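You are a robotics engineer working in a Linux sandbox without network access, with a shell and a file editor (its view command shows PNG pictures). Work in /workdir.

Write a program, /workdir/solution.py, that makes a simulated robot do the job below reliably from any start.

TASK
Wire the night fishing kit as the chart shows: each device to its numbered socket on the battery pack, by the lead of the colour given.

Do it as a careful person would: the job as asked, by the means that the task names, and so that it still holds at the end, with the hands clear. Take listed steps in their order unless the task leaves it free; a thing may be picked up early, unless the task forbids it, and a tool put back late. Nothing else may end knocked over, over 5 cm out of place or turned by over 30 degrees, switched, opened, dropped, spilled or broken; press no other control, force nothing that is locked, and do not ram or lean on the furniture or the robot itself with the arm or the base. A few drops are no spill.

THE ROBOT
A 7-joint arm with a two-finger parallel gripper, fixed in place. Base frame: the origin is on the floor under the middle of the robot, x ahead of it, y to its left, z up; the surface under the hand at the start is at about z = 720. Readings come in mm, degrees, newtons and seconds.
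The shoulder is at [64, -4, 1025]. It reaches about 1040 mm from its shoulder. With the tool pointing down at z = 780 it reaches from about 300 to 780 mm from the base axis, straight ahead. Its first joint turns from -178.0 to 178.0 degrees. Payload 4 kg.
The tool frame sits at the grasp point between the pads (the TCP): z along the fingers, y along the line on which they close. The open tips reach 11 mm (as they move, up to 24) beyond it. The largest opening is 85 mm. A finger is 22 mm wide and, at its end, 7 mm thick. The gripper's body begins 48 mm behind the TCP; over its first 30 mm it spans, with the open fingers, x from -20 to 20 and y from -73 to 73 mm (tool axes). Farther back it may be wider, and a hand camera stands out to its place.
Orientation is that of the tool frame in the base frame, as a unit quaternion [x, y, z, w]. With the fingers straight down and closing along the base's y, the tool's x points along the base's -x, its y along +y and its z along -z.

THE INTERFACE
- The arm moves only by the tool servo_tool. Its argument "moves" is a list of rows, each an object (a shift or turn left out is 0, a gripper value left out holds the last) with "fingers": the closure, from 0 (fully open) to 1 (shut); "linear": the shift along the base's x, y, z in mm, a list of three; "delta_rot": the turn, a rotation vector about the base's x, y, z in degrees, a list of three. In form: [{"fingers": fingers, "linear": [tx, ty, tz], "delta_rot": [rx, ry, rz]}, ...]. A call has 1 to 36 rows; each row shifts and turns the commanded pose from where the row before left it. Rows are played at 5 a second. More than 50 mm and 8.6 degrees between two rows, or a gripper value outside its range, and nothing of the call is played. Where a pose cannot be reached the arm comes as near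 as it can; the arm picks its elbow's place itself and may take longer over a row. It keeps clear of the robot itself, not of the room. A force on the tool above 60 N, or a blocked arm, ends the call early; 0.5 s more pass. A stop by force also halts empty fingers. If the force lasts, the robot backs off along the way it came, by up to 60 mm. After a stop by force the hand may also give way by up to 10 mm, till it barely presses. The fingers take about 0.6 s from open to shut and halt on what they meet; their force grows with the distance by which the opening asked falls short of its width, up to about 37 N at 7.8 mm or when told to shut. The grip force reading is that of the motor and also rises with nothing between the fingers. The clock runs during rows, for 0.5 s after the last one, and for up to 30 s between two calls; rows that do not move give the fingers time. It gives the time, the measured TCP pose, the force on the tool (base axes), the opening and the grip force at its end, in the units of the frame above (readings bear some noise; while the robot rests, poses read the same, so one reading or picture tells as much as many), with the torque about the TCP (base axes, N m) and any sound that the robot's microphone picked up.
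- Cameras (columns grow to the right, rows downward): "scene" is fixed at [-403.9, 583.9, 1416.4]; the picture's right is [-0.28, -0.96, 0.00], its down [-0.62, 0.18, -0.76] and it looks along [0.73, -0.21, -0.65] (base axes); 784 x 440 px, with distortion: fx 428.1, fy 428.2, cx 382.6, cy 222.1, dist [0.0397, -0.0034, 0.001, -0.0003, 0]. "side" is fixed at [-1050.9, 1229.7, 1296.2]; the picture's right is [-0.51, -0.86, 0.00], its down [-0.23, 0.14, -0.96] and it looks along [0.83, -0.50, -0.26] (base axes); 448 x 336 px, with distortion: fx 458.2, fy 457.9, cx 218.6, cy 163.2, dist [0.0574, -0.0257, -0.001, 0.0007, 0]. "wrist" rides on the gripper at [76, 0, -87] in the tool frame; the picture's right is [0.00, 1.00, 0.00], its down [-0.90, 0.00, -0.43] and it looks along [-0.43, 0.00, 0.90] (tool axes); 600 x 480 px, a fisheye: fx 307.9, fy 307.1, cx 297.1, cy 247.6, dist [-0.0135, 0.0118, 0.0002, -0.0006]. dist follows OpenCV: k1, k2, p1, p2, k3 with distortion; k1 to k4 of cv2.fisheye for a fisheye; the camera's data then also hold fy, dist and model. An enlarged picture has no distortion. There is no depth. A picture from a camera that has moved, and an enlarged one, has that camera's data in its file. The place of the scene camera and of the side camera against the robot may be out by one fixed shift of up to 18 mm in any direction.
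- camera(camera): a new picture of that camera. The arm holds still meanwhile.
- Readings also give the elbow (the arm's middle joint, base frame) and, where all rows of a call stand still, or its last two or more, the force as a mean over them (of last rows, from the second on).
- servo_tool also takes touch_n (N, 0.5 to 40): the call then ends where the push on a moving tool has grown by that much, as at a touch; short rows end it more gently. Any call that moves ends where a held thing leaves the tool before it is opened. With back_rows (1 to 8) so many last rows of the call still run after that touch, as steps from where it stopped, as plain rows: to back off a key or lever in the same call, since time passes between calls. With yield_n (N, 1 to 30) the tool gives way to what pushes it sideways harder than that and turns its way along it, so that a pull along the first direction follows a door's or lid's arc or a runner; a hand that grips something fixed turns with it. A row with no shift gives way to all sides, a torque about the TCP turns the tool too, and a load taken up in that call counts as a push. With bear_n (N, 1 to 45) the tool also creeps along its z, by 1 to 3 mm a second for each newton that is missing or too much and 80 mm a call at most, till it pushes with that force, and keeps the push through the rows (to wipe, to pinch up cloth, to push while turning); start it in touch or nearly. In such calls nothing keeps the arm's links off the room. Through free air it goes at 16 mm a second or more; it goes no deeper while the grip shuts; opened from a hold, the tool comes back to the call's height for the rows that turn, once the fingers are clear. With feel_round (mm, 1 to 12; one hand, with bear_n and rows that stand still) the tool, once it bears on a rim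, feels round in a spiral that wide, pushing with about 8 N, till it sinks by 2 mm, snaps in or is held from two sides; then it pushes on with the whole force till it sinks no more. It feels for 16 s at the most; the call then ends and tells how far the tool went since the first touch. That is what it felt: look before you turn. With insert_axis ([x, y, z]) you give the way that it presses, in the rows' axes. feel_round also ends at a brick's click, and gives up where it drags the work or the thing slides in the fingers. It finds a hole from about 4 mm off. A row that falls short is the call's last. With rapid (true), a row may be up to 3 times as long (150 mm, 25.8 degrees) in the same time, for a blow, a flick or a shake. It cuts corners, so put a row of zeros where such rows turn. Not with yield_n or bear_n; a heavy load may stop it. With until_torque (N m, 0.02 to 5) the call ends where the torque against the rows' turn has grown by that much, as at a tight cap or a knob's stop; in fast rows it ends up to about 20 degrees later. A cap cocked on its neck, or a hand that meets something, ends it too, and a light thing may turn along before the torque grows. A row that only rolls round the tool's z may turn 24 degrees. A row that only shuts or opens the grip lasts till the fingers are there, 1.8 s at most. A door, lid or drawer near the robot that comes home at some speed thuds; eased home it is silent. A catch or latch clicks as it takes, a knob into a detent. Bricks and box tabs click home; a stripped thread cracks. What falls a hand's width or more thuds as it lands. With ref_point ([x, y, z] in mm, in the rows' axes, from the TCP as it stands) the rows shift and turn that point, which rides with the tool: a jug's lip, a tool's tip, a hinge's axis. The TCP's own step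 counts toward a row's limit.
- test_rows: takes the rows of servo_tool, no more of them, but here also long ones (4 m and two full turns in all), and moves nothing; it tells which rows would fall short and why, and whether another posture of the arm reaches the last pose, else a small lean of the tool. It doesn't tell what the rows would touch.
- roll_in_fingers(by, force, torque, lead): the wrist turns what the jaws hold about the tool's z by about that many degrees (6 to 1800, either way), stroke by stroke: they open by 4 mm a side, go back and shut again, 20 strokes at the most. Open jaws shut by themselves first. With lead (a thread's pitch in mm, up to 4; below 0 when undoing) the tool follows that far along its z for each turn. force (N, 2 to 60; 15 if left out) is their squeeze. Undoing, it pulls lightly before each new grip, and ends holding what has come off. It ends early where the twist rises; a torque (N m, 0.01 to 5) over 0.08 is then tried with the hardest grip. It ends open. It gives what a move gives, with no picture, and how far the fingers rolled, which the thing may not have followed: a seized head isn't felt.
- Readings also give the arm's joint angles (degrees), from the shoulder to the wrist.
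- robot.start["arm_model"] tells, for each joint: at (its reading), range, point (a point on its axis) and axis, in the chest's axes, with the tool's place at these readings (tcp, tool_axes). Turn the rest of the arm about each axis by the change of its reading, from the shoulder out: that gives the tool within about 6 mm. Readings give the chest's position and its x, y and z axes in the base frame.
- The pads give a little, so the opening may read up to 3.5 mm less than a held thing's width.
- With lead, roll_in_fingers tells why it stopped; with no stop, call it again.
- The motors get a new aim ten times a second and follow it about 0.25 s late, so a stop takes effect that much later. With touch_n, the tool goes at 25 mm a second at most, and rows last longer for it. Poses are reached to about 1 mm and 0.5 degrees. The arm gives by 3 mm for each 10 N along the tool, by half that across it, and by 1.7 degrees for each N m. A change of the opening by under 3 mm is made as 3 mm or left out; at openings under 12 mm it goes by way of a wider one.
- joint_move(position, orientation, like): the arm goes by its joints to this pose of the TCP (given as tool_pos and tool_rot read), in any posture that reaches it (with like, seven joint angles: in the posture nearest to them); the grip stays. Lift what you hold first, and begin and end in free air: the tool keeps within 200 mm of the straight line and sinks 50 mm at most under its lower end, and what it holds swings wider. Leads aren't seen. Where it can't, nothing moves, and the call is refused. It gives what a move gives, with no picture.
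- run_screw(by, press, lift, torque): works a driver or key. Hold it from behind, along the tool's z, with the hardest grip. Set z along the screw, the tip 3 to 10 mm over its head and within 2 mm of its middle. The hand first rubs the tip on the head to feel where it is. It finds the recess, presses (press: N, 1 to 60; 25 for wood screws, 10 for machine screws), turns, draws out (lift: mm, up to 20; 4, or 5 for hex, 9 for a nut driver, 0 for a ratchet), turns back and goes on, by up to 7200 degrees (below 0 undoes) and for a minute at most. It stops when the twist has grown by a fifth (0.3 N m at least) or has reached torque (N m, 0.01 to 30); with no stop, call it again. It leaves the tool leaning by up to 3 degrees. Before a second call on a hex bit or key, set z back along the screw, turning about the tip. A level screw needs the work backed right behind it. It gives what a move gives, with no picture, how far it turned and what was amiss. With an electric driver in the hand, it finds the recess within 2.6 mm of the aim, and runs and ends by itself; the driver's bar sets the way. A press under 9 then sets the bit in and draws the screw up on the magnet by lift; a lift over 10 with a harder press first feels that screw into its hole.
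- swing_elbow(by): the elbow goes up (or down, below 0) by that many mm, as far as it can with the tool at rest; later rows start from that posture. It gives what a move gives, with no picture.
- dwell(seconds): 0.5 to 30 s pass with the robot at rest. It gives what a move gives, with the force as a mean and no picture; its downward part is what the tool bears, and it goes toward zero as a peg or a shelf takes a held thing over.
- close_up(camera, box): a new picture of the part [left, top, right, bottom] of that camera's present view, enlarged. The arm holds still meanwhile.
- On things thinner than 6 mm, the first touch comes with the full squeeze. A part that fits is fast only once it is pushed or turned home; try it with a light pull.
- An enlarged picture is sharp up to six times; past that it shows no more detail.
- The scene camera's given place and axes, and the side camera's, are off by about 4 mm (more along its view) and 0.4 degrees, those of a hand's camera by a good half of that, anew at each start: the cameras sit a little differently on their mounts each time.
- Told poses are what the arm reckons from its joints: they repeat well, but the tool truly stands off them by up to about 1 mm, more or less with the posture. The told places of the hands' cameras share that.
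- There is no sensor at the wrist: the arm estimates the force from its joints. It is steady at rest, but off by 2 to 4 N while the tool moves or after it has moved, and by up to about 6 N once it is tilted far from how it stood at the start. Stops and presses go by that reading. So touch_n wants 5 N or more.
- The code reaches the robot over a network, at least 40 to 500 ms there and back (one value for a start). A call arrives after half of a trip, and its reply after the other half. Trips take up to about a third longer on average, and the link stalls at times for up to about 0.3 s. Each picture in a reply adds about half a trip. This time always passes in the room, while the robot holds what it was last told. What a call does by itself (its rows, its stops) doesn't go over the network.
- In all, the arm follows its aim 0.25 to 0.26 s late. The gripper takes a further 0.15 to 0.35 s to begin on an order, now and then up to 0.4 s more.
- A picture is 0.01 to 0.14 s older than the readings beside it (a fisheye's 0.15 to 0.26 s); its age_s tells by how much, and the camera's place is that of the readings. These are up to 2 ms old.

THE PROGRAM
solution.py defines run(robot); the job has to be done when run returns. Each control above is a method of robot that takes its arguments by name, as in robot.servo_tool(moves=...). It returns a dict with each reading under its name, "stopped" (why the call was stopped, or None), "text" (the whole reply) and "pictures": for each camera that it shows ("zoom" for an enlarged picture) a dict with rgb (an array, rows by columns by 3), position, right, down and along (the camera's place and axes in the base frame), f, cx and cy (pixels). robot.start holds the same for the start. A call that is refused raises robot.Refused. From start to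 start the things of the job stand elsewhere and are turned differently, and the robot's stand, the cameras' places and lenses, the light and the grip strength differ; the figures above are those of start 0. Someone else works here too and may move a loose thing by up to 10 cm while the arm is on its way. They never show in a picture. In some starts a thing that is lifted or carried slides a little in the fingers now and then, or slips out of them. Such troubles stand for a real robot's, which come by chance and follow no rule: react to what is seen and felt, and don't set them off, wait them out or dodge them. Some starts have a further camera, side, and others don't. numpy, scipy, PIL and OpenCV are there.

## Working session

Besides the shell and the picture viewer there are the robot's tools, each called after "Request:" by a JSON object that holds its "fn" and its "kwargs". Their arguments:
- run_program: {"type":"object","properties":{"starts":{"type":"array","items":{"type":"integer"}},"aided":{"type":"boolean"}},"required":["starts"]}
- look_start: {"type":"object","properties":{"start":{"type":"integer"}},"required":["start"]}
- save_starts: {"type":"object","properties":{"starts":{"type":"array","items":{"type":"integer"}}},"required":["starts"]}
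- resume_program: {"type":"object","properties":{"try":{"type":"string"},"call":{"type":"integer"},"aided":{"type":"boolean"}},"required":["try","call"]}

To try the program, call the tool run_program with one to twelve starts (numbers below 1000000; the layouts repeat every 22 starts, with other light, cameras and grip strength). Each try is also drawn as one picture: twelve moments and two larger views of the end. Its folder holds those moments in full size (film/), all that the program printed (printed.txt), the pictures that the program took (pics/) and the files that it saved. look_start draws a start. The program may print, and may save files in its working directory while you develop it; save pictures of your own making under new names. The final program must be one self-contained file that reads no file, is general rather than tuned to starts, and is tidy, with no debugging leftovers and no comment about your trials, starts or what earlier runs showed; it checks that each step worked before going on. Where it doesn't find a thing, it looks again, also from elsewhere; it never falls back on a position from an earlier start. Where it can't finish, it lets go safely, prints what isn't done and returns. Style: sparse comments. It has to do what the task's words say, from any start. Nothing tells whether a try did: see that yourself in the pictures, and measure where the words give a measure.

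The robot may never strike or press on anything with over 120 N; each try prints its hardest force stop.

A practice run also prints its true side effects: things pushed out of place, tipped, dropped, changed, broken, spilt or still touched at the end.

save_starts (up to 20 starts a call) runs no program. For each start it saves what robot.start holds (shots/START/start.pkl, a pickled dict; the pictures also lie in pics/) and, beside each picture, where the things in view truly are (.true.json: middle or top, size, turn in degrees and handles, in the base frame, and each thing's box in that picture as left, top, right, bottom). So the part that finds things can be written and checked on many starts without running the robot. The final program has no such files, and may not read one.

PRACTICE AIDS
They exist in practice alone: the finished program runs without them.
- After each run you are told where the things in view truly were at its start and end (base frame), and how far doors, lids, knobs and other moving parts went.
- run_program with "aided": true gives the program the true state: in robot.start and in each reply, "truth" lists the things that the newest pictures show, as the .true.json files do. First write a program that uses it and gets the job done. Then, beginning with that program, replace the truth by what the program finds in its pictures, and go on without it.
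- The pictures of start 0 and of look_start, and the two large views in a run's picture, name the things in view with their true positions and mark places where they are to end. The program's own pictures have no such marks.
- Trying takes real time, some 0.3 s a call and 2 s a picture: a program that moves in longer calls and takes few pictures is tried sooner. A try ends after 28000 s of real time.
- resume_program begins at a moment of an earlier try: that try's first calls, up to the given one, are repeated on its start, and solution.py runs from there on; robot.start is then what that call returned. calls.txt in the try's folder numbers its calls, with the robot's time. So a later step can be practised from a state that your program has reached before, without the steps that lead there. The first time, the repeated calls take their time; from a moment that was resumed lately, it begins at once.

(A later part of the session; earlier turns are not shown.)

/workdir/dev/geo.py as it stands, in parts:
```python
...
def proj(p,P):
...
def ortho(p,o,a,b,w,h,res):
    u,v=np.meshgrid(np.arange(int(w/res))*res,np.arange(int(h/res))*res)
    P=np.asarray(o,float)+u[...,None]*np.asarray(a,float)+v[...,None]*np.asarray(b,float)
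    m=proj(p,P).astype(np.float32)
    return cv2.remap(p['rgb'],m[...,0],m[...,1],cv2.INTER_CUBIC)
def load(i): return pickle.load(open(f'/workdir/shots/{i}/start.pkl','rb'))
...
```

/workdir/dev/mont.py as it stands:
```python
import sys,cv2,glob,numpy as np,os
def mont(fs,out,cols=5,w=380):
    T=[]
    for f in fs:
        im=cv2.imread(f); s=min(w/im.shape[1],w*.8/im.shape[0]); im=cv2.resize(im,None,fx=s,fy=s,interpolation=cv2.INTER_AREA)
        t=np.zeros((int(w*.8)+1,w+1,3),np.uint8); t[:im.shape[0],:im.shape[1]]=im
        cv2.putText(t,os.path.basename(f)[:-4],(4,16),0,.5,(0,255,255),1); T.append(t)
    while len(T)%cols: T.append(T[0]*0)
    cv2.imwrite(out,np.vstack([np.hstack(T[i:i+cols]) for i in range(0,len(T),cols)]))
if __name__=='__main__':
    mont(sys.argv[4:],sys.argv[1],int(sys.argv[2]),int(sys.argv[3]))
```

View /workdir/v/a.png

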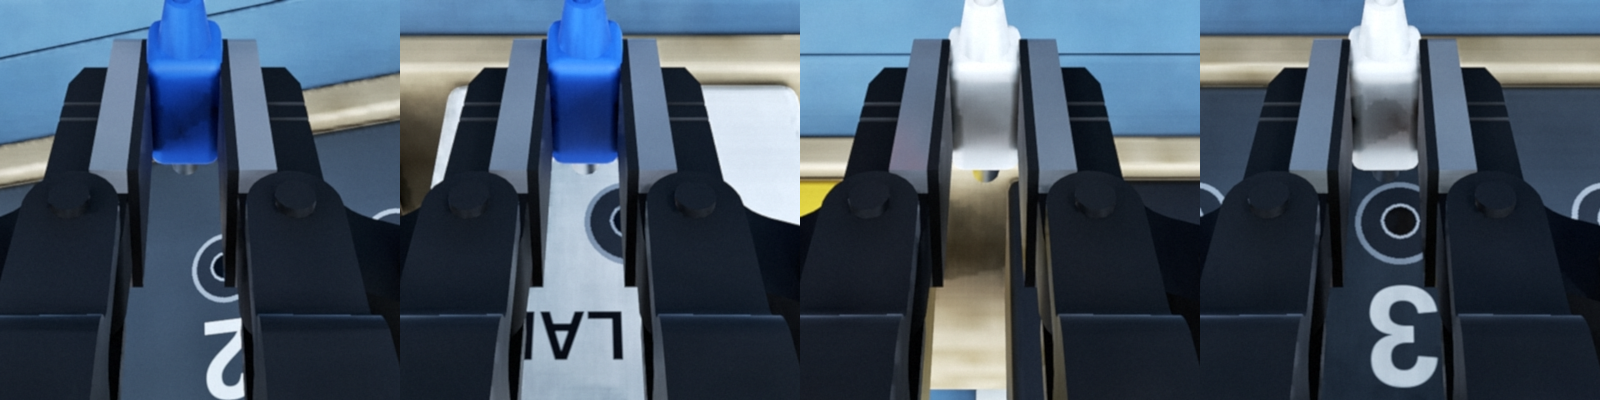

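```bash
cd /workdir; cat > dev/t2.py <<'E'
import sys,time; sys.path.insert(0,'dev')
from geo import *
np.set_printoptions(precision=2,suppress=True)
Z=np.array([0,0,1.])
def sample(p,P):
    m=proj(p,P).astype(np.float32)
    im=cv2.remap(p['rgb'],m[...,0],m[...,1],cv2.INTER_LINEAR).astype(np.float32)
    h,w=p['rgb'].shape[:2]
    ok=(m[...,0]>1)&(m[...,0]<w-2)&(m[...,1]>1)&(m[...,1]<h-2)&((P-p['position'])@p['along']>0)
    return im,ok
def chroma(im):
    l=np.log(im+8); return np.stack([l[...,0]-l[...,2],l[...,1]-(l[...,0]+l[...,2])/2,l.mean(-1)],-1)
tiles=[]
for i in range(24):
    s=load(i); p=s['pictures']['scene']; t0=time.time()
    g=np.arange(-1000,1000,4.); X,Y=np.meshgrid(g,g); P=np.stack([X,Y,X*0+726],-1)
    im,ok=sample(p,P); c=chroma(im)
    tp=np.array(s['tool_pos'])
    near=ok&(np.hypot(X-tp[0],Y-tp[1])<200)
    ref=np.median(c[near],0)
    d=c-ref
    bench=ok&(abs(d[...,0])<.3)&(abs(d[...,1])<.12)
    wood=ok&(d[...,0]>.75)&(d[...,0]<1.7)&(d[...,2]>-.3)
    best=(-1,)
    for a in np.arange(-180,180,2.):
        M=cv2.getRotationMatrix2D((250,250),a,1)
        B,W=[cv2.warpAffine(m.astype(np.float32),M,(500,500))[:,250:] for m in (bench,wood)]
        B=cv2.blur(B,(8,1)); W=cv2.blur(W,(3,1))
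        e=np.roll(B,7,1)*W
        sc=cv2.blur(cv2.dilate(e,np.ones((1,3))),(1,172))
        j=np.unravel_index(sc.argmax(),sc.shape)
        if sc[j]>best[0]: best=(sc[j],a,j)
    sc,a,j=best; n=np.array([np.cos(np.radians(a)),np.sin(np.radians(a)),0]); u=np.cross(n,Z)
    o=n*j[1]*4-u*(j[0]-250)*4+Z*726
    print(i,ref,round(sc,2),a,o,round(o@n),round(o@u),round(time.time()-t0,2))
    t=ortho(p,o-u*500+n*150,u,-n,1000,520,3.2)
    cv2.line(t,(int(157/3.2),int(150/3.2)),(int(843/3.2),int(150/3.2)),(255,0,255),1)
    tiles.append(t)
cv2.imwrite('v/a.png',np.vstack([np.hstack(tiles[k:k+5]) for k in range(0,20,5)])[:,:,::-1])
E
python3 dev/t2.py
```

```text
0 [-0.65  0.04  4.71] 0.79 46.0 [376.02 498.78 726.  ] 620 -76 0.46
1 [-0.68  0.07  4.75] 0.91 0.0 [608. 188. 726.] 608 -188 0.46
2 [-0.73  0.07  4.65] 0.87 44.0 [484.28 517.71 726.  ] 708 -36 0.45
3 [-0.43  0.    4.83] 0.27 108.0 [911.5  430.75 726.  ] 128 1000 0.62
4 [-0.62  0.06  4.76] 0.72 44.0 [406.99 465.32 726.  ] 616 -52 0.47
5 [-0.76  0.06  4.74] 0.75 44.0 [422.37 535.77 726.  ] 676 -92 0.45
6 [-0.19  0.    4.84] 0.1 -44.0 [749.43 660.89 726.  ] 80 -996 0.46
7 [-0.6   0.04  4.96] 0.83 0.0 [552.  56. 726.] 552 -56 0.42
8 [-0.65  0.06  4.89] 0.63 0.0 [564.  88. 726.] 564 -88 0.41
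9 [-0.67  0.05  4.67] 0.77 0.0 [572.  32. 726.] 572 -32 0.43
10 [-0.69  0.04  4.8 ] 0.88 46.0 [377.41 580.85 726.  ] 680 -132 0.47
11 [-0.61  0.03  4.91] 0.5 46.0 [497.18 526.36 726.  ] 724 -8 0.62
12 [-0.04 -0.01  4.91] 0.12 -38.0 [755.04 674.04 726.  ] 180 -996 0.55
13 [-0.63  0.06  4.72] 0.68 0.0 [612. 188. 726.] 612 -188 0.44
14 [-0.27 -0.01  4.82] 0.19 78.0 [ 906.3  -180.37  726.  ] 12 924 0.42
15 [-0.67  0.06  4.76] 0.63 46.0 [355.58 535.2  726.  ] 632 -116 0.45
16 [-0.65  0.07  4.68] 0.84 0.0 [568.  92. 726.] 568 -92 0.47
17 [-0.52  0.02  4.89] 0.27 98.0 [962.43 337.23 726.  ] 200 1000 0.43
18 [-0.72  0.05  4.8 ] 0.52 46.0 [324.42 537.49 726.  ] 612 -140 0.44
19 [-0.62  0.05  4.65] 0.63 0.0 [568.  84. 726.] 568 -84 0.51
20 [-0.44  0.05  4.51] 0.32 -174.0 [-103.98 -847.51  726.  ] 192 -832 0.65
21 [-0.72  0.06  4.67] 0.68 44.0 [405.3  530.41 726.  ] 660 -100 0.49
22 [-0.68  0.05  4.76] 0.63 46.0 [384.55 496.1  726.  ] 624 -68 0.48
23 [-0.69  0.04  4.72] 0.84 0.0 [624. 176. 726.] 624 -176 0.46
```

View /workdir/v/a.png

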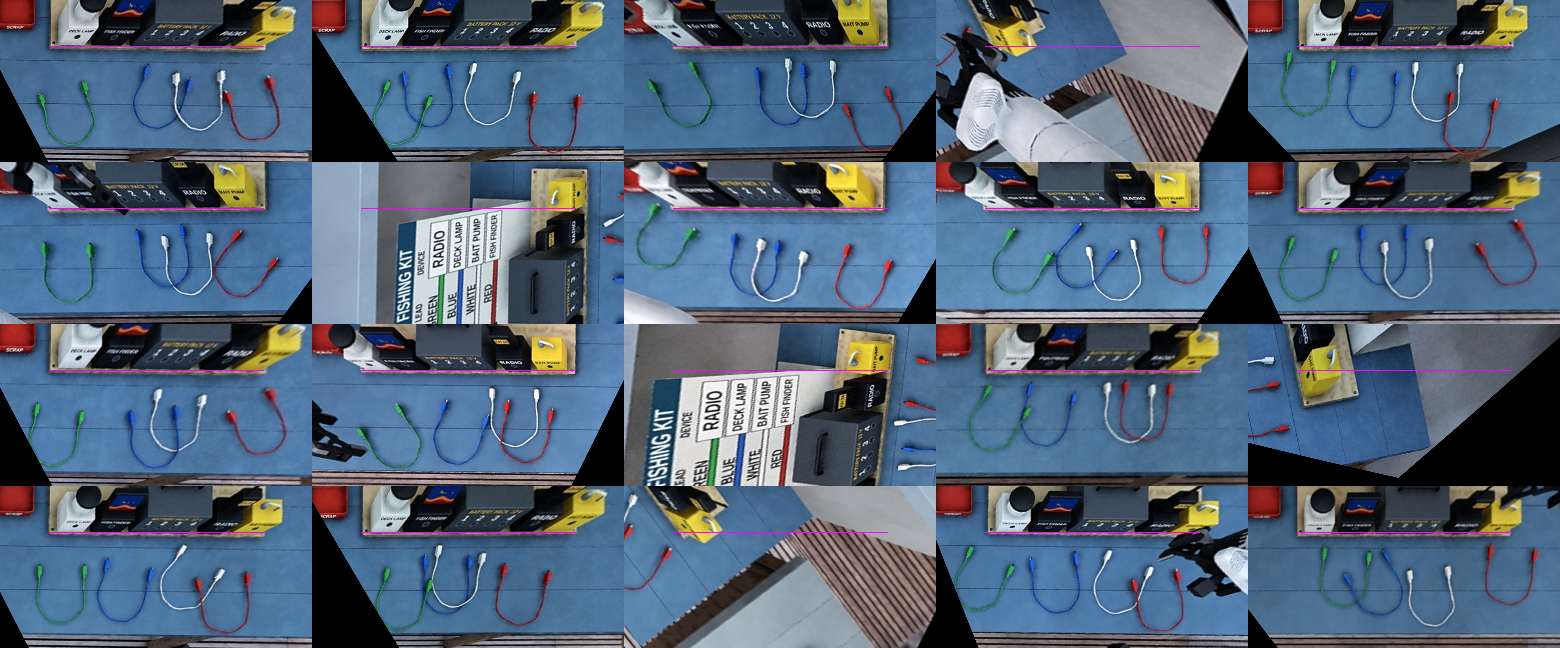

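```bash
cd /workdir; cat > solution.py <<'E'
import numpy as np, cv2
from scipy.spatial.transform import Rotation as Rot
Z=np.array([0,0,1.])
def proj(p,P):
    P=np.asarray(P,float); sh=P.shape[:-1]
    R=np.array([p['right'],p['down'],p['along']],float)
    c=(P.reshape(-1,3)-np.array(p['position'],float))@R.T
    d=p.get('dist')
    if d is not None and p['model']=='fisheye':
        r=np.hypot(c[:,0],c[:,1])+1e-9; th=np.arctan2(r,c[:,2]); t2=th*th
        td=th*(1+t2*(d[0]+t2*(d[1]+t2*(d[2]+t2*d[3]))))
        x,y=c[:,0]/r*td,c[:,1]/r*td
    else:
        x,y=c[:,0]/c[:,2],c[:,1]/c[:,2]
        if d is not None:
            r2=x*x+y*y; k=1+r2*(d[0]+r2*(d[1]+r2*d[4]))
            x,y=x*k+2*d[2]*x*y+d[3]*(r2+2*x*x), y*k+d[2]*(r2+2*y*y)+2*d[3]*x*y
    return np.stack([x*p['f']+p['cx'],y*p.get('fy',p['f'])+p['cy']],-1).reshape(sh+(2,))
def sample(p,P):
    m=proj(p,P).astype(np.float32)
    im=cv2.remap(p['rgb'],m[...,0],m[...,1],cv2.INTER_LINEAR).astype(np.float32)
    h,w=p['rgb'].shape[:2]
    ok=(m[...,0]>1)&(m[...,0]<w-2)&(m[...,1]>1)&(m[...,1]<h-2)&((P-p['position'])@p['along']>0)
    return im,ok
def chroma(im):
    l=np.log(im+8); return np.stack([l[...,0]-l[...,2],l[...,1]-(l[...,0]+l[...,2])/2,l.mean(-1)],-1)
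def board(p,tp):
    g=np.arange(-1000,1000,4.); X,Y=np.meshgrid(g,g); P=np.stack([X,Y,X*0+726],-1)
    im,ok=sample(p,P); c=chroma(im)
    near=ok&(np.hypot(X-tp[0],Y-tp[1])<350)&(c[...,0]<-.4)&(c[...,2]>4.2)
    d=c-np.median(c[near],0)
    bench=ok&(abs(d[...,0])<.3)&(abs(d[...,1])<.12)
    wood=ok&(d[...,0]>.75)&(d[...,0]<1.7)&(d[...,2]>-.3)
    best=(-1,)
    for a in np.arange(-180,180,1.):
        M=cv2.getRotationMatrix2D((250,250),a,1)
        B,W=[cv2.warpAffine(m.astype(np.float32),M,(500,500))[:,250:] for m in (bench,wood)]
        B=cv2.blur(B,(8,1)); W=cv2.blur(W,(3,1))
        sc=cv2.blur(cv2.dilate(np.roll(B,7,1)*W,np.ones((1,3))),(1,172))
        j=np.unravel_index(sc.argmax(),sc.shape)
        if sc[j]>best[0]: best=(sc[j],a,j)
    sc,a,j=best; n=np.array([np.cos(np.radians(a)),np.sin(np.radians(a)),0]); u=np.cross(n,Z)
    print('board',sc,a,list(n*j[1]*4-u*(j[0]-250)*4))
    return n*j[1]*4-u*(j[0]-250)*4,n,u
def frame(n,tilt):
    t=np.radians(tilt); z=-Z*np.cos(t)+n*np.sin(t); x=-n*np.cos(t)-Z*np.sin(t)
    return Rot.from_matrix(np.c_[x,np.cross(z,x),z])
def run(robot):
    st={'p':np.array(robot.start['tool_pos']),'R':Rot.from_quat(robot.start['tool_rot'])}
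    def go(p,R,still=2):
        d=np.array(p)-st['p']; w=(R*st['R'].inv()).as_rotvec(degrees=True)
        k=int(max(np.linalg.norm(d)/35,np.linalg.norm(w)/7))+1
        rows=[dict(linear=list(d/k),delta_rot=list(w/k)) for _ in range(k)]+[dict(linear=[0,0,0]) for _ in range(still)]
        r=robot.servo_tool(moves=rows); st['p']=np.array(p); st['R']=R
        print(np.round(r['tool_pos']-st['p'],1),np.round((Rot.from_quat(r['tool_rot'])*R.inv()).as_rotvec(degrees=True),1),r['joint angles'],r['elbow'],r['stopped'],[l[30:] for l in r['text'].split('\n') if 'allow' in l])
    c,n,u=board(robot.start['pictures']['scene'],st['p'])
    for s in (-250,0,250):
        go(c+u*s-n*140+Z*960,frame(n,-8)); robot.camera(camera='wrist')
    go(c-n*80+Z*960,frame(n,38)); robot.camera(camera='wrist'); robot.close_up(camera='wrist',box=[170,100,430,330])
    for s in (220,75,-75,-220):
        go(c+u*s-n*35+Z*865,frame(n,10)); robot.camera(camera='wrist')
    go(c-n*120+Z*860,frame(n,10))
    for a in (60,90,120,150,180,-90,-180,-270,-360):
        print(a,robot.test_rows(moves=[dict(delta_rot=[0,0,a]),dict(linear=[0,0,-110])]))
E
```

```text
(no output)
```

Request:
{"fn": "run_program", "kwargs": {"starts": [3,7,11,13,16,18]}}

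```text
start 3: the program ran to its end; ended at 33 s after 27 calls; force stops 0; side effects: none; picture: runs/005_start3/film.png
truly, at the start (base frame, mm): blue lead middle [150.0, 484.0, 724.0]; blue plug middle [188.0, 608.0, 726.0], turned -50.0 degrees; blue plug middle [278.0, 495.0, 727.0], turned -50.0 degrees; red lead middle [417.0, 268.0, 723.0]; red plug middle [378.0, 391.0, 726.0], turned -16.0 degrees; red plug middle [517.0, 350.0, 726.0], turned -16.0 degrees; green lead middle [127.0, 557.0, 724.0]; green plug middle [128.0, 686.0, 726.0], turned -34.0 degrees; green plug middle [247.0, 605.0, 726.0], turned -34.0 degrees; white lead middle [273.0, 451.0, 723.0]; white plug middle [305.0, 576.0, 726.0], turned -48.0 degrees; white plug middle [401.0, 468.0, 726.0], turned -48.0 degrees
truly, at the end (base frame, mm): blue lead middle [150.0, 484.0, 724.0]; blue plug middle [188.0, 608.0, 726.0], turned -50.0 degrees; blue plug middle [278.0, 495.0, 727.0], turned -50.0 degrees; red lead middle [417.0, 268.0, 723.0]; red plug middle [378.0, 391.0, 726.0], turned -16.0 degrees; red plug middle [517.0, 350.0, 726.0], turned -16.0 degrees; green lead middle [127.0, 557.0, 724.0]; green plug middle [128.0, 686.0, 726.0], turned -34.0 degrees; green plug middle [247.0, 605.0, 726.0], turned -34.0 degrees; white lead middle [273.0, 451.0, 723.0]; white plug middle [305.0, 576.0, 726.0], turned -48.0 degrees; white plug middle [401.0, 468.0, 726.0], turned -48.0 degrees; wiring chart middle [582.0, 766.0, 853.0], turned -45.0 degrees
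.4, 51.7, 149.6] [292.0, 186.1, 1322.8] None ["tool's z of: [360.0, -40.0]"]
[ 0.1 -0.7 -0.3] [0.  0.2 0. ] [57.0, 50.5, -26.7, 68.2, 29.5, 58.6, 137.5] [241.0, 267.9, 1294.1] None ["tool's z of: [360.0, -50.0]"]
[ 0.3 -0.1 -0.8] [0.  0.2 0. ] [73.2, 61.2, -25.3, 43.8, 29.9, 71.6, 132.4] [172.0, 350.1, 1230.1] None ["tool's z of: [330.0, -50.0]"]
[-0.3 -0.2 -0.6] [0.1 0.2 0. ] [48.7, 38.8, -27.4, 94.0, 30.0, 44.9, 135.2] [237.1, 191.9, 1354.0] None ["tool's z of: [360.0, -60.0]"]
60 {'stopped': None, 'text': 'every row is in reach', 'every row is in reach': '', 'pictures': {}}
90 {'stopped': None, 'text': 'would fall short: row 1, 2 (row 1: joint 7 at its end (1 is at the shoulder); short by 0.0 mm and 23.0 degrees; another posture of the arm reaches the last pose)', 'would fall short': 'row 1, 2 (row 1: joint 7 at its end (1 is at the shoulder); short by 0.0 mm and 23.0 degrees; another posture of the arm reaches the last pose)', 'pictures': {}}
120 {'stopped': None, 'text': 'would fall short: row 1, 2 (row 1: joint 7 at its end (1 is at the shoulder); short by 0.0 mm and 53.0 degrees; another posture of the arm reaches the last pose)', 'would fall short': 'row 1, 2 (row 1: joint 7 at its end (1 is at the shoulder); short by 0.0 mm and 53.0 degrees; another posture of the arm reaches the last pose)', 'pictures': {}}
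150 {'stopped': None, 'text': 'would fall short: row 1, 2 (row 1: joint 7 at its end (1 is at the shoulder); short by 0.0 mm and 83.0 degrees; another posture of the arm reaches the last pose)', 'would fall short': 'row 1, 2 (row 1: joint 7 at its end (1 is at the shoulder); short by 0.0 mm and 83.0 degrees; another posture of the arm reaches the last pose)', 'pictures': {}}
180 {'stopped': None, 'text': 'would fall short: row 1, 2 (row 1: joint 7 at its end (1 is at the shoulder); short by 0.0 mm and 113.0 degrees; another posture of the arm reaches the last pose)', 'would fall short': 'row 1, 2 (row 1: joint 7 at its end (1 is at the shoulder); short by 0.0 mm and 113.0 degrees; another posture of the arm reaches the last pose)', 'pictures': {}}
-90 {'stopped': None, 'text': 'every row is in reach', 'every row is in reach': '', 'pictures': {}}
-180 {'stopped': None, 'text': 'every row is in reach', 'every row is in reach': '', 'pictures': {}}
-270 {'stopped': None, 'text': 'every row is in reach', 'every row is in reach': '', 'pictures': {}}
-360 {'stopped': None, 'text': 'every row is in reach', 'every row is in reach': '', 'pictures': {}}

start 7: the program ran to its end; ended at 36 s after 27 calls; force stops 0; side effects: none; picture: runs/005_start7/film.png
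truly, at the start (base frame, mm): blue lead middle [351.0, 167.0, 723.0]; blue plug middle [469.0, 221.0, 726.0], turned -99.0 degrees; blue plug middle [445.0, 79.0, 726.0], turned -99.0 degrees; red lead middle [309.0, -178.0, 723.0]; red plug middle [435.0, -148.0, 726.0], turned -110.0 degrees; red plug middle [385.0, -283.0, 726.0], turned -110.0 degrees; green lead middle [440.0, 482.0, 723.0]; green plug middle [569.0, 482.0, 726.0], turned -124.0 degrees; green plug middle [488.0, 363.0, 726.0], turned -124.0 degrees; white lead middle [330.0, 94.0, 724.0]; white plug middle [453.0, 134.0, 726.0], turned -106.0 degrees; white plug middle [413.0, -5.0, 726.0], turned -106.0 degrees
truly, at the end (base frame, mm): blue lead middle [351.0, 167.0, 723.0]; blue plug middle [469.0, 221.0, 726.0], turned -99.0 degrees; blue plug middle [445.0, 79.0, 726.0], turned -99.0 degrees; red lead middle [309.0, -178.0, 723.0]; red plug middle [435.0, -148.0, 726.0], turned -110.0 degrees; red plug middle [385.0, -283.0, 726.0], turned -110.0 degrees; green lead middle [440.0, 482.0, 723.0]; green plug middle [569.0, 482.0, 726.0], turned -124.0 degrees; green plug middle [488.0, 363.0, 726.0], turned -124.0 degrees; white lead middle [330.0, 94.0, 724.0]; white plug middle [453.0, 134.0, 726.0], turned -106.0 degrees; white plug middle [413.0, -5.0, 726.0], turned -106.0 degrees; wiring chart middle [853.0, 56.0, 853.0], turned -89.0 degrees
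, 1331.9] None ["tool's z of: [360.0, -50.0]"]
[-1.2  0.9 -0.5] [ 0.  -0.1  0. ] [-17.8, 43.7, -58.1, 104.3, 54.6, 53.1, 115.3] [330.0, -96.0, 1332.9] None ["tool's z of: [360.0, -70.0]"]
[-0.5  0.6 -0.6] [0. 0. 0.] [3.9, 48.9, -54.9, 91.0, 54.3, 60.5, 105.1] [373.0, 13.0, 1305.2] None ["tool's z of: [360.0, -80.0]"]
[-0.6  1.1 -0.2] [ 0.  -0.1  0. ] [-33.5, 35.4, -62.5, 122.9, 55.9, 43.1, 115.0] [254.0, -138.9, 1371.0] None ["tool's z of: [360.0, -70.0]"]
60 {'stopped': None, 'text': 'every row is in reach', 'every row is in reach': '', 'pictures': {}}
90 {'stopped': None, 'text': 'would fall short: row 1, 2 (row 1: joint 6, 7 at its end (1 is at the shoulder); short by 2.0 mm and 10.0 degrees; another posture of the arm reaches the last pose)', 'would fall short': 'row 1, 2 (row 1: joint 6, 7 at its end (1 is at the shoulder); short by 2.0 mm and 10.0 degrees; another posture of the arm reaches the last pose)', 'pictures': {}}
120 {'stopped': None, 'text': 'would fall short: row 1, 2 (row 1: joint 6, 7 at its end (1 is at the shoulder); short by 2.0 mm and 40.0 degrees; another posture of the arm reaches the last pose)', 'would fall short': 'row 1, 2 (row 1: joint 6, 7 at its end (1 is at the shoulder); short by 2.0 mm and 40.0 degrees; another posture of the arm reaches the last pose)', 'pictures': {}}
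150 {'stopped': None, 'text': 'would fall short: row 1, 2 (row 1: joint 6, 7 at its end (1 is at the shoulder); short by 1.0 mm and 71.0 degrees; another posture of the arm reaches the last pose)', 'would fall short': 'row 1, 2 (row 1: joint 6, 7 at its end (1 is at the shoulder); short by 1.0 mm and 71.0 degrees; another posture of the arm reaches the last pose)', 'pictures': {}}
180 {'stopped': None, 'text': 'would fall short: row 1, 2 (row 1: joint 6, 7 at its end (1 is at the shoulder); short by 2.0 mm and 100.0 degrees; another posture of the arm reaches the last pose)', 'would fall short': 'row 1, 2 (row 1: joint 6, 7 at its end (1 is at the shoulder); short by 2.0 mm and 100.0 degrees; another posture of the arm reaches the last pose)', 'pictures': {}}
-90 {'stopped': None, 'text': 'every row is in reach', 'every row is in reach': '', 'pictures': {}}
-180 {'stopped': None, 'text': 'every row is in reach', 'every row is in reach': '', 'pictures': {}}
-270 {'stopped': None, 'text': 'every row is in reach', 'every row is in reach': '', 'pictures': {}}
-360 {'stopped': None, 'text': 'every row is in reach', 'every row is in reach': '', 'pictures': {}}

start 11: the program ran to its end; ended at 23 s after 27 calls; force stops 0; side effects: none; picture: runs/005_start11/film.png
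truly, at the start (base frame, mm): blue lead middle [290.0, 395.0, 723.0]; blue plug middle [355.0, 507.0, 726.0], turned -64.0 degrees; blue plug middle [417.0, 377.0, 726.0], turned -64.0 degrees; red lead middle [452.0, 243.0, 724.0]; red plug middle [500.0, 364.0, 726.0], turned -54.0 degrees; red plug middle [580.0, 244.0, 726.0], turned -56.0 degrees; green lead middle [151.0, 511.0, 723.0]; green plug middle [104.0, 631.0, 726.0], turned -13.0 degrees; green plug middle [244.0, 600.0, 726.0], turned -13.0 degrees; white lead middle [468.0, 301.0, 723.0]; white plug middle [495.0, 428.0, 726.0], turned -45.0 degrees; white plug middle [595.0, 325.0, 726.0], turned -46.0 degrees
truly, at the end (base frame, mm): blue lead middle [290.0, 395.0, 723.0]; blue plug middle [355.0, 507.0, 726.0], turned -64.0 degrees; blue plug middle [417.0, 377.0, 726.0], turned -64.0 degrees; red lead middle [452.0, 243.0, 724.0]; red plug middle [500.0, 364.0, 726.0], turned -54.0 degrees; red plug middle [580.0, 244.0, 726.0], turned -56.0 degrees; green lead middle [151.0, 511.0, 723.0]; green plug middle [104.0, 631.0, 726.0], turned -13.0 degrees; green plug middle [244.0, 600.0, 726.0], turned -13.0 degrees; white lead middle [468.0, 301.0, 723.0]; white plug middle [495.0, 428.0, 726.0], turned -45.0 degrees; white plug middle [595.0, 325.0, 726.0], turned -46.0 degrees; wiring chart middle [679.0, 731.0, 853.0], turned -44.0 degrees
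, 133.4] [289.0, 301.9, 1207.0] None ["tool's z of: [340.0, -40.0]"]
[-0.5 -0.4 -1. ] [0.1 0.1 0.2] [21.2, 52.1, -57.1, 87.8, 54.1, 58.7, 134.9] [370.0, 111.1, 1287.0] None ["tool's z of: [360.0, -50.0]"]
60 {'stopped': None, 'text': 'would fall short: row 1, 2 (row 1: joint 7 at its end (1 is at the shoulder); short by 0.0 mm and 11.0 degrees; another posture of the arm reaches the last pose)', 'would fall short': 'row 1, 2 (row 1: joint 7 at its end (1 is at the shoulder); short by 0.0 mm and 11.0 degrees; another posture of the arm reaches the last pose)', 'pictures': {}}
90 {'stopped': None, 'text': 'would fall short: row 1, 2 (row 1: joint 7 at its end (1 is at the shoulder); short by 0.0 mm and 41.0 degrees; another posture of the arm reaches the last pose)', 'would fall short': 'row 1, 2 (row 1: joint 7 at its end (1 is at the shoulder); short by 0.0 mm and 41.0 degrees; another posture of the arm reaches the last pose)', 'pictures': {}}
120 {'stopped': None, 'text': 'would fall short: row 1, 2 (row 1: joint 7 at its end (1 is at the shoulder); short by 0.0 mm and 71.0 degrees; another posture of the arm reaches the last pose)', 'would fall short': 'row 1, 2 (row 1: joint 7 at its end (1 is at the shoulder); short by 0.0 mm and 71.0 degrees; another posture of the arm reaches the last pose)', 'pictures': {}}
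150 {'stopped': None, 'text': 'would fall short: row 1, 2 (row 1: joint 7 at its end (1 is at the shoulder); short by 0.0 mm and 101.0 degrees; another posture of the arm reaches the last pose)', 'would fall short': 'row 1, 2 (row 1: joint 7 at its end (1 is at the shoulder); short by 0.0 mm and 101.0 degrees; another posture of the arm reaches the last pose)', 'pictures': {}}
180 {'stopped': None, 'text': 'would fall short: row 1, 2 (row 1: joint 7 at its end (1 is at the shoulder); short by 0.0 mm and 131.0 degrees; another posture of the arm reaches the last pose)', 'would fall short': 'row 1, 2 (row 1: joint 7 at its end (1 is at the shoulder); short by 0.0 mm and 131.0 degrees; another posture of the arm reaches the last pose)', 'pictures': {}}
-90 {'stopped': None, 'text': 'every row is in reach', 'every row is in reach': '', 'pictures': {}}
-180 {'stopped': None, 'text': 'every row is in reach', 'every row is in reach': '', 'pictures': {}}
-270 {'stopped': None, 'text': 'every row is in reach', 'every row is in reach': '', 'pictures': {}}
-360 {'stopped': None, 'text': 'every row is in reach', 'every row is in reach': '', 'pictures': {}}

start 13: the program ran to its end; ended at 30 s after 27 calls; force stops 0; side effects: none; picture: runs/005_start13/film.png
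truly, at the start (base frame, mm): blue lead middle [447.0, 337.0, 723.0]; blue plug middle [568.0, 383.0, 726.0], turned -103.0 degrees; blue plug middle [535.0, 243.0, 726.0], turned -103.0 degrees; red lead middle [461.0, 14.0, 724.0]; red plug middle [572.0, 76.0, 726.0], turned -94.0 degrees; red plug middle [564.0, -67.0, 726.0], turned -96.0 degrees; green lead middle [435.0, 508.0, 723.0]; green plug middle [563.0, 517.0, 726.0], turned -120.0 degrees; green plug middle [491.0, 392.0, 726.0], turned -120.0 degrees; white lead middle [458.0, 61.0, 723.0]; white plug middle [569.0, 133.0, 726.0], turned -90.0 degrees; white plug middle [561.0, -11.0, 726.0], turned -91.0 degrees
truly, at the end (base frame, mm): blue lead middle [447.0, 337.0, 723.0]; blue plug middle [568.0, 383.0, 726.0], turned -103.0 degrees; blue plug middle [535.0, 243.0, 726.0], turned -103.0 degrees; red lead middle [461.0, 14.0, 724.0]; red plug middle [572.0, 76.0, 726.0], turned -94.0 degrees; red plug middle [564.0, -67.0, 726.0], turned -96.0 degrees; green lead middle [435.0, 508.0, 723.0]; green plug middle [563.0, 517.0, 726.0], turned -120.0 degrees; green plug middle [491.0, 392.0, 726.0], turned -120.0 degrees; white lead middle [458.0, 61.0, 723.0]; white plug middle [569.0, 133.0, 726.0], turned -90.0 degrees; white plug middle [561.0, -11.0, 726.0], turned -91.0 degrees; wiring chart middle [899.0, 205.0, 853.0], turned -90.0 degrees
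1] None ["tool's z of: [50.0, -360.0]"]
[ -4.4 -96.7  22.5] [-0.  -1.5  0.1] [62.7, 62.9, 89.9, 95.5, -69.3, 77.7, -147.0] [243.1, 330.0, 1210.1] None ["tool's z of: [30.0, -360.0]"]
[ -3.9 -96.4  22.5] [-0.  -1.5  0.1] [70.5, 67.2, 88.8, 80.3, -69.4, 81.3, -169.7] [201.0, 364.0, 1181.9] None ["tool's z of: [0.0, -360.0]"]
[ -3.7 -96.2  23.1] [-0.  -1.5  0.1] [65.5, 57.1, 94.2, 115.6, -67.4, 72.2, -129.3] [219.1, 319.9, 1247.9] None ["tool's z of: [50.0, -360.0]"]
60 {'stopped': None, 'text': 'every row is in reach', 'every row is in reach': '', 'pictures': {}}
90 {'stopped': None, 'text': 'every row is in reach', 'every row is in reach': '', 'pictures': {}}
120 {'stopped': None, 'text': 'every row is in reach', 'every row is in reach': '', 'pictures': {}}
150 {'stopped': None, 'text': 'every row is in reach', 'every row is in reach': '', 'pictures': {}}
180 {'stopped': None, 'text': 'every row is in reach', 'every row is in reach': '', 'pictures': {}}
-90 {'stopped': None, 'text': 'would fall short: row 1, 2 (row 1: joint 6, 7 at its end (1 is at the shoulder); short by 1.0 mm and 40.0 degrees; another posture of the arm reaches the last pose)', 'would fall short': 'row 1, 2 (row 1: joint 6, 7 at its end (1 is at the shoulder); short by 1.0 mm and 40.0 degrees; another posture of the arm reaches the last pose)', 'pictures': {}}
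-180 {'stopped': None, 'text': 'would fall short: row 1, 2 (row 1: joint 6, 7 at its end (1 is at the shoulder); short by 2.0 mm and 130.0 degrees; another posture of the arm reaches the last pose)', 'would fall short': 'row 1, 2 (row 1: joint 6, 7 at its end (1 is at the shoulder); short by 2.0 mm and 130.0 degrees; another posture of the arm reaches the last pose)', 'pictures': {}}
-270 {'stopped': None, 'text': 'would fall short: row 1 (row 1: joint 6, 7 at its end (1 is at the shoulder); short by 2.0 mm and 220.0 degrees; another posture of the arm reaches the last pose)', 'would fall short': 'row 1 (row 1: joint 6, 7 at its end (1 is at the shoulder); short by 2.0 mm and 220.0 degrees; another posture of the arm reaches the last pose)', 'pictures': {}}
-360 {'stopped': None, 'text': 'would fall short: row 1 (row 1: joint 6, 7 at its end (1 is at the shoulder); short by 2.0 mm and 310.0 degrees; another posture of the arm reaches the last pose)', 'would fall short': 'row 1 (row 1: joint 6, 7 at its end (1 is at the shoulder); short by 2.0 mm and 310.0 degrees; another posture of the arm reaches the last pose)', 'pictures': {}}

start 16: the program ran to its end; ended at 32 s after 27 calls; force stops 0; side effects: none; picture: runs/005_start16/film.png
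truly, at the start (base frame, mm): blue lead middle [373.0, 151.0, 723.0]; blue plug middle [480.0, 222.0, 726.0], turned -90.0 degrees; blue plug middle [480.0, 78.0, 726.0], turned -90.0 degrees; red lead middle [334.0, -87.0, 723.0]; red plug middle [452.0, -34.0, 726.0], turned -100.0 degrees; red plug middle [427.0, -176.0, 726.0], turned -100.0 degrees; green lead middle [320.0, 306.0, 723.0]; green plug middle [443.0, 347.0, 726.0], turned -105.0 degrees; green plug middle [404.0, 208.0, 727.0], turned -106.0 degrees; white lead middle [397.0, 126.0, 724.0]; white plug middle [516.0, 178.0, 726.0], turned -101.0 degrees; white plug middle [490.0, 36.0, 726.0], turned -101.0 degrees
truly, at the end (base frame, mm): blue lead middle [373.0, 151.0, 723.0]; blue plug middle [480.0, 222.0, 726.0], turned -90.0 degrees; blue plug middle [480.0, 78.0, 726.0], turned -90.0 degrees; red lead middle [334.0, -87.0, 723.0]; red plug middle [452.0, -34.0, 726.0], turned -100.0 degrees; red plug middle [427.0, -176.0, 726.0], turned -100.0 degrees; green lead middle [320.0, 306.0, 723.0]; green plug middle [443.0, 347.0, 726.0], turned -105.0 degrees; green plug middle [404.0, 208.0, 727.0], turned -106.0 degrees; white lead middle [397.0, 126.0, 724.0]; white plug middle [516.0, 178.0, 726.0], turned -101.0 degrees; white plug middle [490.0, 36.0, 726.0], turned -101.0 degrees; wiring chart middle [848.0, 113.0, 853.0], turned -89.0 degrees
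, 1232.9] None ["tool's z of: [50.0, -360.0]"]
[-1.1  1.3 -1.1] [-0.1 -0.2  0.2] [67.0, 63.7, 90.1, 103.2, -70.1, 75.9, -143.9] [219.1, 345.1, 1206.1] None ["tool's z of: [30.0, -360.0]"]
[-0.9  1.8 -1.3] [-0.1 -0.2  0.2] [75.5, 68.4, 89.3, 87.8, -70.5, 80.2, -167.5] [170.0, 378.1, 1173.8] None ["tool's z of: [10.0, -360.0]"]
[-0.5  1.7 -0.7] [-0.1 -0.2  0.1] [68.8, 57.9, 94.3, 122.9, -68.8, 70.2, -125.7] [201.8, 331.1, 1242.9] None ["tool's z of: [50.0, -360.0]"]
60 {'stopped': None, 'text': 'every row is in reach', 'every row is in reach': '', 'pictures': {}}
90 {'stopped': None, 'text': 'every row is in reach', 'every row is in reach': '', 'pictures': {}}
120 {'stopped': None, 'text': 'every row is in reach', 'every row is in reach': '', 'pictures': {}}
150 {'stopped': None, 'text': 'every row is in reach', 'every row is in reach': '', 'pictures': {}}
180 {'stopped': None, 'text': 'every row is in reach', 'every row is in reach': '', 'pictures': {}}
-90 {'stopped': None, 'text': 'would fall short: row 1, 2 (row 1: joint 6, 7 at its end (1 is at the shoulder); short by 2.0 mm and 36.0 degrees; another posture of the arm reaches the last pose)', 'would fall short': 'row 1, 2 (row 1: joint 6, 7 at its end (1 is at the shoulder); short by 2.0 mm and 36.0 degrees; another posture of the arm reaches the last pose)', 'pictures': {}}
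-180 {'stopped': None, 'text': 'would fall short: row 1, 2 (row 1: joint 6, 7 at its end (1 is at the shoulder); short by 1.0 mm and 126.0 degrees; another posture of the arm reaches the last pose)', 'would fall short': 'row 1, 2 (row 1: joint 6, 7 at its end (1 is at the shoulder); short by 1.0 mm and 126.0 degrees; another posture of the arm reaches the last pose)', 'pictures': {}}
-270 {'stopped': None, 'text': 'would fall short: row 1 (row 1: joint 6, 7 at its end (1 is at the shoulder); short by 1.0 mm and 216.0 degrees; another posture of the arm reaches the last pose)', 'would fall short': 'row 1 (row 1: joint 6, 7 at its end (1 is at the shoulder); short by 1.0 mm and 216.0 degrees; another posture of the arm reaches the last pose)', 'pictures': {}}
-360 {'stopped': None, 'text': 'would fall short: row 1 (row 1: joint 6, 7 at its end (1 is at the shoulder); short by 1.0 mm and 306.0 degrees; another posture of the arm reaches the last pose)', 'would fall short': 'row 1 (row 1: joint 6, 7 at its end (1 is at the shoulder); short by 1.0 mm and 306.0 degrees; another posture of the arm reaches the last pose)', 'pictures': {}}

start 18: the program ran to its end; ended at 36 s after 27 calls; force stops 0; side effects: none; picture: runs/005_start18/film.png
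truly, at the start (base frame, mm): blue lead middle [127.0, 473.0, 723.0]; blue plug middle [133.0, 602.0, 726.0], turned -36.0 degrees; blue plug middle [249.0, 516.0, 726.0], turned -36.0 degrees; red lead middle [328.0, 192.0, 723.0]; red plug middle [323.0, 321.0, 727.0], turned -31.0 degrees; red plug middle [445.0, 246.0, 726.0], turned -32.0 degrees; green lead middle [-57.0, 665.0, 723.0]; green plug middle [18.0, 770.0, 726.0], turned -70.0 degrees; green plug middle [69.0, 635.0, 726.0], turned -70.0 degrees; white lead middle [261.0, 341.0, 723.0]; white plug middle [330.0, 450.0, 726.0], turned -66.0 degrees; white plug middle [388.0, 319.0, 726.0], turned -66.0 degrees
truly, at the end (base frame, mm): blue lead middle [127.0, 473.0, 723.0]; blue plug middle [133.0, 602.0, 726.0], turned -36.0 degrees; blue plug middle [249.0, 516.0, 726.0], turned -36.0 degrees; red lead middle [328.0, 192.0, 723.0]; red plug middle [323.0, 321.0, 727.0], turned -31.0 degrees; red plug middle [445.0, 246.0, 726.0], turned -32.0 degrees; green lead middle [-57.0, 665.0, 723.0]; green plug middle [18.0, 770.0, 726.0], turned -70.0 degrees; green plug middle [69.0, 635.0, 726.0], turned -70.0 degrees; white lead middle [261.0, 341.0, 723.0]; white plug middle [330.0, 450.0, 726.0], turned -66.0 degrees; white plug middle [388.0, 319.0, 726.0], turned -66.0 degrees; wiring chart middle [571.0, 704.0, 853.0], turned -45.0 degrees
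 [262.9, 168.0, 1352.9] None ["tool's z of: [360.0, -60.0]"]
[ 0.5 -0.5 -0.3] [0.2 0.  0. ] [59.2, 44.9, -26.6, 80.2, 30.2, 53.0, 130.3] [215.9, 249.9, 1325.0] None ["tool's z of: [360.0, -60.0]"]
[ 0.2 -0.5  0.2] [ 0.2  0.  -0. ] [75.2, 55.1, -25.5, 57.5, 30.6, 65.4, 124.1] [154.2, 331.0, 1268.0] None ["tool's z of: [340.0, -60.0]"]
[-0.3 -0.7  0.1] [0.2 0.  0. ] [52.1, 33.6, -27.3, 104.1, 30.9, 40.3, 127.9] [205.9, 177.9, 1377.1] None ["tool's z of: [360.0, -80.0]"]
60 {'stopped': None, 'text': 'every row is in reach', 'every row is in reach': '', 'pictures': {}}
90 {'stopped': None, 'text': 'would fall short: row 1, 2 (row 1: joint 7 at its end (1 is at the shoulder); short by 0.0 mm and 12.0 degrees; another posture of the arm reaches the last pose)', 'would fall short': 'row 1, 2 (row 1: joint 7 at its end (1 is at the shoulder); short by 0.0 mm and 12.0 degrees; another posture of the arm reaches the last pose)', 'pictures': {}}
120 {'stopped': None, 'text': 'would fall short: row 1, 2 (row 1: joint 6, 7 at its end (1 is at the shoulder); short by 0.0 mm and 42.0 degrees; another posture of the arm reaches the last pose)', 'would fall short': 'row 1, 2 (row 1: joint 6, 7 at its end (1 is at the shoulder); short by 0.0 mm and 42.0 degrees; another posture of the arm reaches the last pose)', 'pictures': {}}
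150 {'stopped': None, 'text': 'would fall short: row 1, 2 (row 1: joint 7 at its end (1 is at the shoulder); short by 0.0 mm and 73.0 degrees; another posture of the arm reaches the last pose)', 'would fall short': 'row 1, 2 (row 1: joint 7 at its end (1 is at the shoulder); short by 0.0 mm and 73.0 degrees; another posture of the arm reaches the last pose)', 'pictures': {}}
180 {'stopped': None, 'text': 'would fall short: row 1, 2 (row 1: joint 6, 7 at its end (1 is at the shoulder); short by 0.0 mm and 102.0 degrees; another posture of the arm reaches the last pose)', 'would fall short': 'row 1, 2 (row 1: joint 6, 7 at its end (1 is at the shoulder); short by 0.0 mm and 102.0 degrees; another posture of the arm reaches the last pose)', 'pictures': {}}
-90 {'stopped': None, 'text': 'every row is in reach', 'every row is in reach': '', 'pictures': {}}
-180 {'stopped': None, 'text': 'every row is in reach', 'every row is in reach': '', 'pictures': {}}
-270 {'stopped': None, 'text': 'every row is in reach', 'every row is in reach': '', 'pictures': {}}
-360 {'stopped': None, 'text': 'every row is in reach', 'every row is in reach': '', 'pictures': {}}
```

```bash
cd /workdir; for s in 13 16 7 11; do echo == $s; grep -v "stopped'" runs/005_start$s/printed.txt | cut -c1-200; done; head -12 runs/005_start13/calls.txt;  head -12 runs/005_start7/calls.txt
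```

```text
== 13
board 0.6954942 0.0 [np.float64(612.0), np.float64(188.0), np.float64(0.0)]
[ -4.  -97.1  22.5] [ 0.  -1.5  0. ] [69.6, 67.1, 104.3, 67.8, -72.3, 117.5, -175.5] [208.0, 360.8, 1182.9] None ["tool's z of: [0.0, -360.0]"]
[ -4.1 -97.   22.4] [ 0.1 -1.5 -0. ] [57.5, 53.3, 96.8, 91.9, -48.9, 99.6, -141.4] [254.0, 280.9, 1270.9] None ["tool's z of: [40.0, -360.0]"]
[ -3.9 -96.6  23. ] [ 0.  -1.5  0. ] [24.1, 50.0, 89.6, 88.2, -44.0, 93.7, -115.6] [363.0, 123.0, 1289.9] None ["tool's z of: [70.0, -340.0]"]
[ -4.3 -97.1  22.7] [-0.  -1.4  0.1] [79.4, 53.1, 110.2, 127.5, -84.5, 59.9, -115.8] [136.0, 332.0, 1273.0] None ["tool's z of: [60.0, -290.0]"]
[ -4.3 -96.3  22.8] [-0.  -1.5  0.1] [27.2, 57.5, 84.3, 97.8, -69.0, 76.6, -111.4] [384.0, 154.1, 1245.0] None ["tool's z of: [60.0, -360.0]"]
[ -3.6 -96.5  22.3] [-0.  -1.5  0.1] [47.1, 59.0, 88.2, 101.4, -69.0, 75.6, -126.4] [315.9, 259.0, 1236.1] None ["tool's z of: [50.0, -360.0]"]
[ -4.4 -96.7  22.5] [-0.  -1.5  0.1] [62.7, 62.9, 89.9, 95.5, -69.3, 77.7, -147.0] [243.1, 330.0, 1210.1] None ["tool's z of: [30.0, -360.0]"]
[ -3.9 -96.4  22.5] [-0.  -1.5  0.1] [70.5, 67.2, 88.8, 80.3, -69.4, 81.3, -169.7] [201.0, 364.0, 1181.9] None ["tool's z of: [0.0, -360.0]"]
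[ -3.7 -96.2  23.1] [-0.  -1.5  0.1] [65.5, 57.1, 94.2, 115.6, -67.4, 72.2, -129.3] [219.1, 319.9, 1247.9] None ["tool's z of: [50.0, -360.0]"]
== 16
board 0.8541667 0.0 [np.float64(568.0), np.float64(92.0), np.float64(0.0)]
[-0.9  0.7 -1. ] [ 0.  -0.2  0.2] [76.5, 62.8, 95.8, 77.0, -63.6, 108.7, -175.2] [159.9, 364.0, 1212.0] None ["tool's z of: [0.0, -360.0]"]
[-0.9  1.5 -0.7] [ 0.  -0.2  0.2] [62.4, 54.1, 99.0, 100.8, -47.9, 96.6, -137.9] [230.9, 298.9, 1266.1] None ["tool's z of: [50.0, -360.0]"]
[-0.7  1.7 -0.4] [ 0.  -0.2  0.2] [26.8, 49.0, 90.3, 97.3, -41.9, 88.2, -111.3] [352.0, 134.0, 1296.0] None ["tool's z of: [80.0, -340.0]"]
[-1.5  1.3 -0.1] [-0.1 -0.1 -0. ] [83.5, 54.6, 113.0, 134.4, -84.9, 60.4, -113.0] [113.0, 342.1, 1263.9] None ["tool's z of: [60.0, -290.0]"]
[-1.   1.4 -0.7] [-0.  -0.2  0.3] [28.8, 58.0, 84.9, 105.9, -70.0, 74.6, -105.0] [381.1, 163.0, 1243.0] None ["tool's z of: [70.0, -360.0]"]
[-1.3  1.3 -1. ] [-0.  -0.2  0.3] [50.0, 59.5, 88.8, 109.6, -70.1, 73.7, -121.2] [304.2, 272.8, 1232.9] None ["tool's z of: [50.0, -360.0]"]
[-1.1  1.3 -1.1] [-0.1 -0.2  0.2] [67.0, 63.7, 90.1, 103.2, -70.1, 75.9, -143.9] [219.1, 345.1, 1206.1] None ["tool's z of: [30.0, -360.0]"]
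[-0.9  1.8 -1.3] [-0.1 -0.2  0.2] [75.5, 68.4, 89.3, 87.8, -70.5, 80.2, -167.5] [170.0, 378.1, 1173.8] None ["tool's z of: [10.0, -360.0]"]
[-0.5  1.7 -0.7] [-0.1 -0.2  0.1] [68.8, 57.9, 94.3, 122.9, -68.8, 70.2, -125.7] [201.8, 331.1, 1242.9] None ["tool's z of: [50.0, -360.0]"]
== 7
board 0.8638566 0.0 [np.float64(556.0), np.float64(60.0), np.float64(0.0)]
[-0.3  0.  -0.8] [0.  0.1 0. ] [34.9, 30.9, -4.6, 81.7, -2.7, 73.7, 142.0] [240.1, 118.9, 1386.0] None ["tool's z of: [360.0, -90.0]"]
[-0.6  0.2  0. ] [0.  0.  0.1] [10.3, 18.2, 2.5, 102.1, -2.0, 67.7, 173.1] [190.1, 18.1, 1424.9] None ["tool's z of: [360.0, -10.0]"]
[-0.4  0.8 -0.1] [0.  0.  0.1] [-62.9, 36.1, -61.0, 93.5, 32.4, 78.5, 175.3] [163.0, -220.9, 1367.8] None ["tool's z of: [360.0, -30.0]"]
[-0.6  0.5  0.2] [ 0.   0.3 -0.1] [-33.6, 8.7, -53.0, 134.1, 79.1, 17.5, 90.3] [104.9, -38.9, 1441.2] None ["tool's z of: [270.0, -90.0]"]
[-1.2  0.7 -0.9] [0.1 0.  0.1] [-60.0, 48.6, -64.9, 102.7, 54.4, 53.7, 154.7] [208.0, -273.9, 1308.2] None ["tool's z of: [360.0, -30.0]"]
[-0.7  1.2 -0.1] [ 0.  -0.1  0. ] [-41.5, 43.8, -62.6, 108.4, 55.1, 50.8, 133.1] [269.1, -196.8, 1331.9] None ["tool's z of: [360.0, -50.0]"]
[-1.2  0.9 -0.5] [ 0.  -0.1  0. ] [-17.8, 43.7, -58.1, 104.3, 54.6, 53.1, 115.3] [330.0, -96.0, 1332.9] None ["tool's z of: [360.0, -70.0]"]
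[-0.5  0.6 -0.6] [0. 0. 0.] [3.9, 48.9, -54.9, 91.0, 54.3, 60.5, 105.1] [373.0, 13.0, 1305.2] None ["tool's z of: [360.0, -80.0]"]
[-0.6  1.1 -0.2] [ 0.  -0.1  0. ] [-33.5, 35.4, -62.5, 122.9, 55.9, 43.1, 115.0] [254.0, -138.9, 1371.0] None ["tool's z of: [360.0, -70.0]"]
== 11
board 0.59918374 46.0 [np.float64(497.1779418096048), np.float64(526.3592824088554), np.float64(0.0)]
[-0.4 -0.3 -0.5] [-0.1  0.1  0.1] [70.5, 55.5, -9.8, 34.8, 4.1, 97.2, 149.9] [181.0, 324.0, 1264.2] None ["tool's z of: [340.0, -30.0]"]
[-0.2 -0.1 -0.8] [-0.1  0.1  0.1] [46.3, 42.7, -10.1, 60.7, 5.8, 85.2, 171.1] [260.0, 202.0, 1335.0] None ["tool's z of: [360.0, -10.0]"]
[ 0.2  0.1 -0.6] [ 0. -0.  0.] [7.6, 58.6, -62.8, 49.9, 48.6, 100.2, 175.6] [414.1, 38.0, 1249.0] None ["tool's z of: [360.0, 0.0]"]
[-0.2  0.2 -0.5] [ 0.   0.2 -0. ] [20.0, 33.8, -48.9, 104.4, 74.1, 31.1, 110.9] [277.8, 72.1, 1376.9] None ["tool's z of: [360.0, -70.0]"]
[-0.5  0.4 -0.9] [0.1 0.1 0.1] [8.5, 62.9, -58.2, 60.3, 52.3, 69.7, 168.4] [429.2, 47.0, 1221.1] None ["tool's z of: [360.0, -10.0]"]
[ 0.1  0.  -0.4] [ 0.  -0.1  0.1] [20.0, 60.1, -57.2, 67.0, 53.4, 67.3, 151.9] [402.9, 115.9, 1239.0] None ["tool's z of: [360.0, -30.0]"]
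[-0.2 -0.2 -0.7] [-0.   0.   0.1] [36.3, 60.3, -54.2, 63.5, 53.1, 68.7, 139.5] [356.9, 208.0, 1238.0] None ["tool's z of: [360.0, -40.0]"]
[-0.6 -0.7 -0.4] [0.1 0.1 0.1] [54.1, 65.0, -52.8, 48.9, 54.1, 75.2, 133.4] [289.0, 301.9, 1207.0] None ["tool's z of: [340.0, -40.0]"]
[-0.5 -0.4 -1. ] [0.1 0.1 0.2] [21.2, 52.1, -57.1, 87.8, 54.1, 58.7, 134.9] [370.0, 111.1, 1287.0] None ["tool's z of: [360.0, -50.0]"]
1 5.0 s servo_tool
2 5.2 s camera
3 8.1 s servo_tool
4 8.3 s camera
5 11.2 s servo_tool
6 11.4 s camera
7 14.2 s servo_tool
8 14.5 s camera
9 14.8 s close_up
10 17.6 s servo_tool
11 17.8 s camera
12 20.0 s servo_tool
1 3.4 s servo_tool
2 3.8 s camera
3 6.9 s servo_tool
4 7.3 s camera
5 10.5 s servo_tool
6 10.9 s camera
7 14.7 s servo_tool
8 15.1 s camera
9 15.8 s close_up
10 18.9 s servo_tool
11 19.4 s camera
12 22.0 s servo_tool
```

```bash
cd /workdir; python3 dev/mont.py v/a.png 5 380 $(for s in 13 7 11; do ls runs/005_start$s/pics/*.png | grep -v 'scene\|side' ; done)
```

```text
(no output)
```

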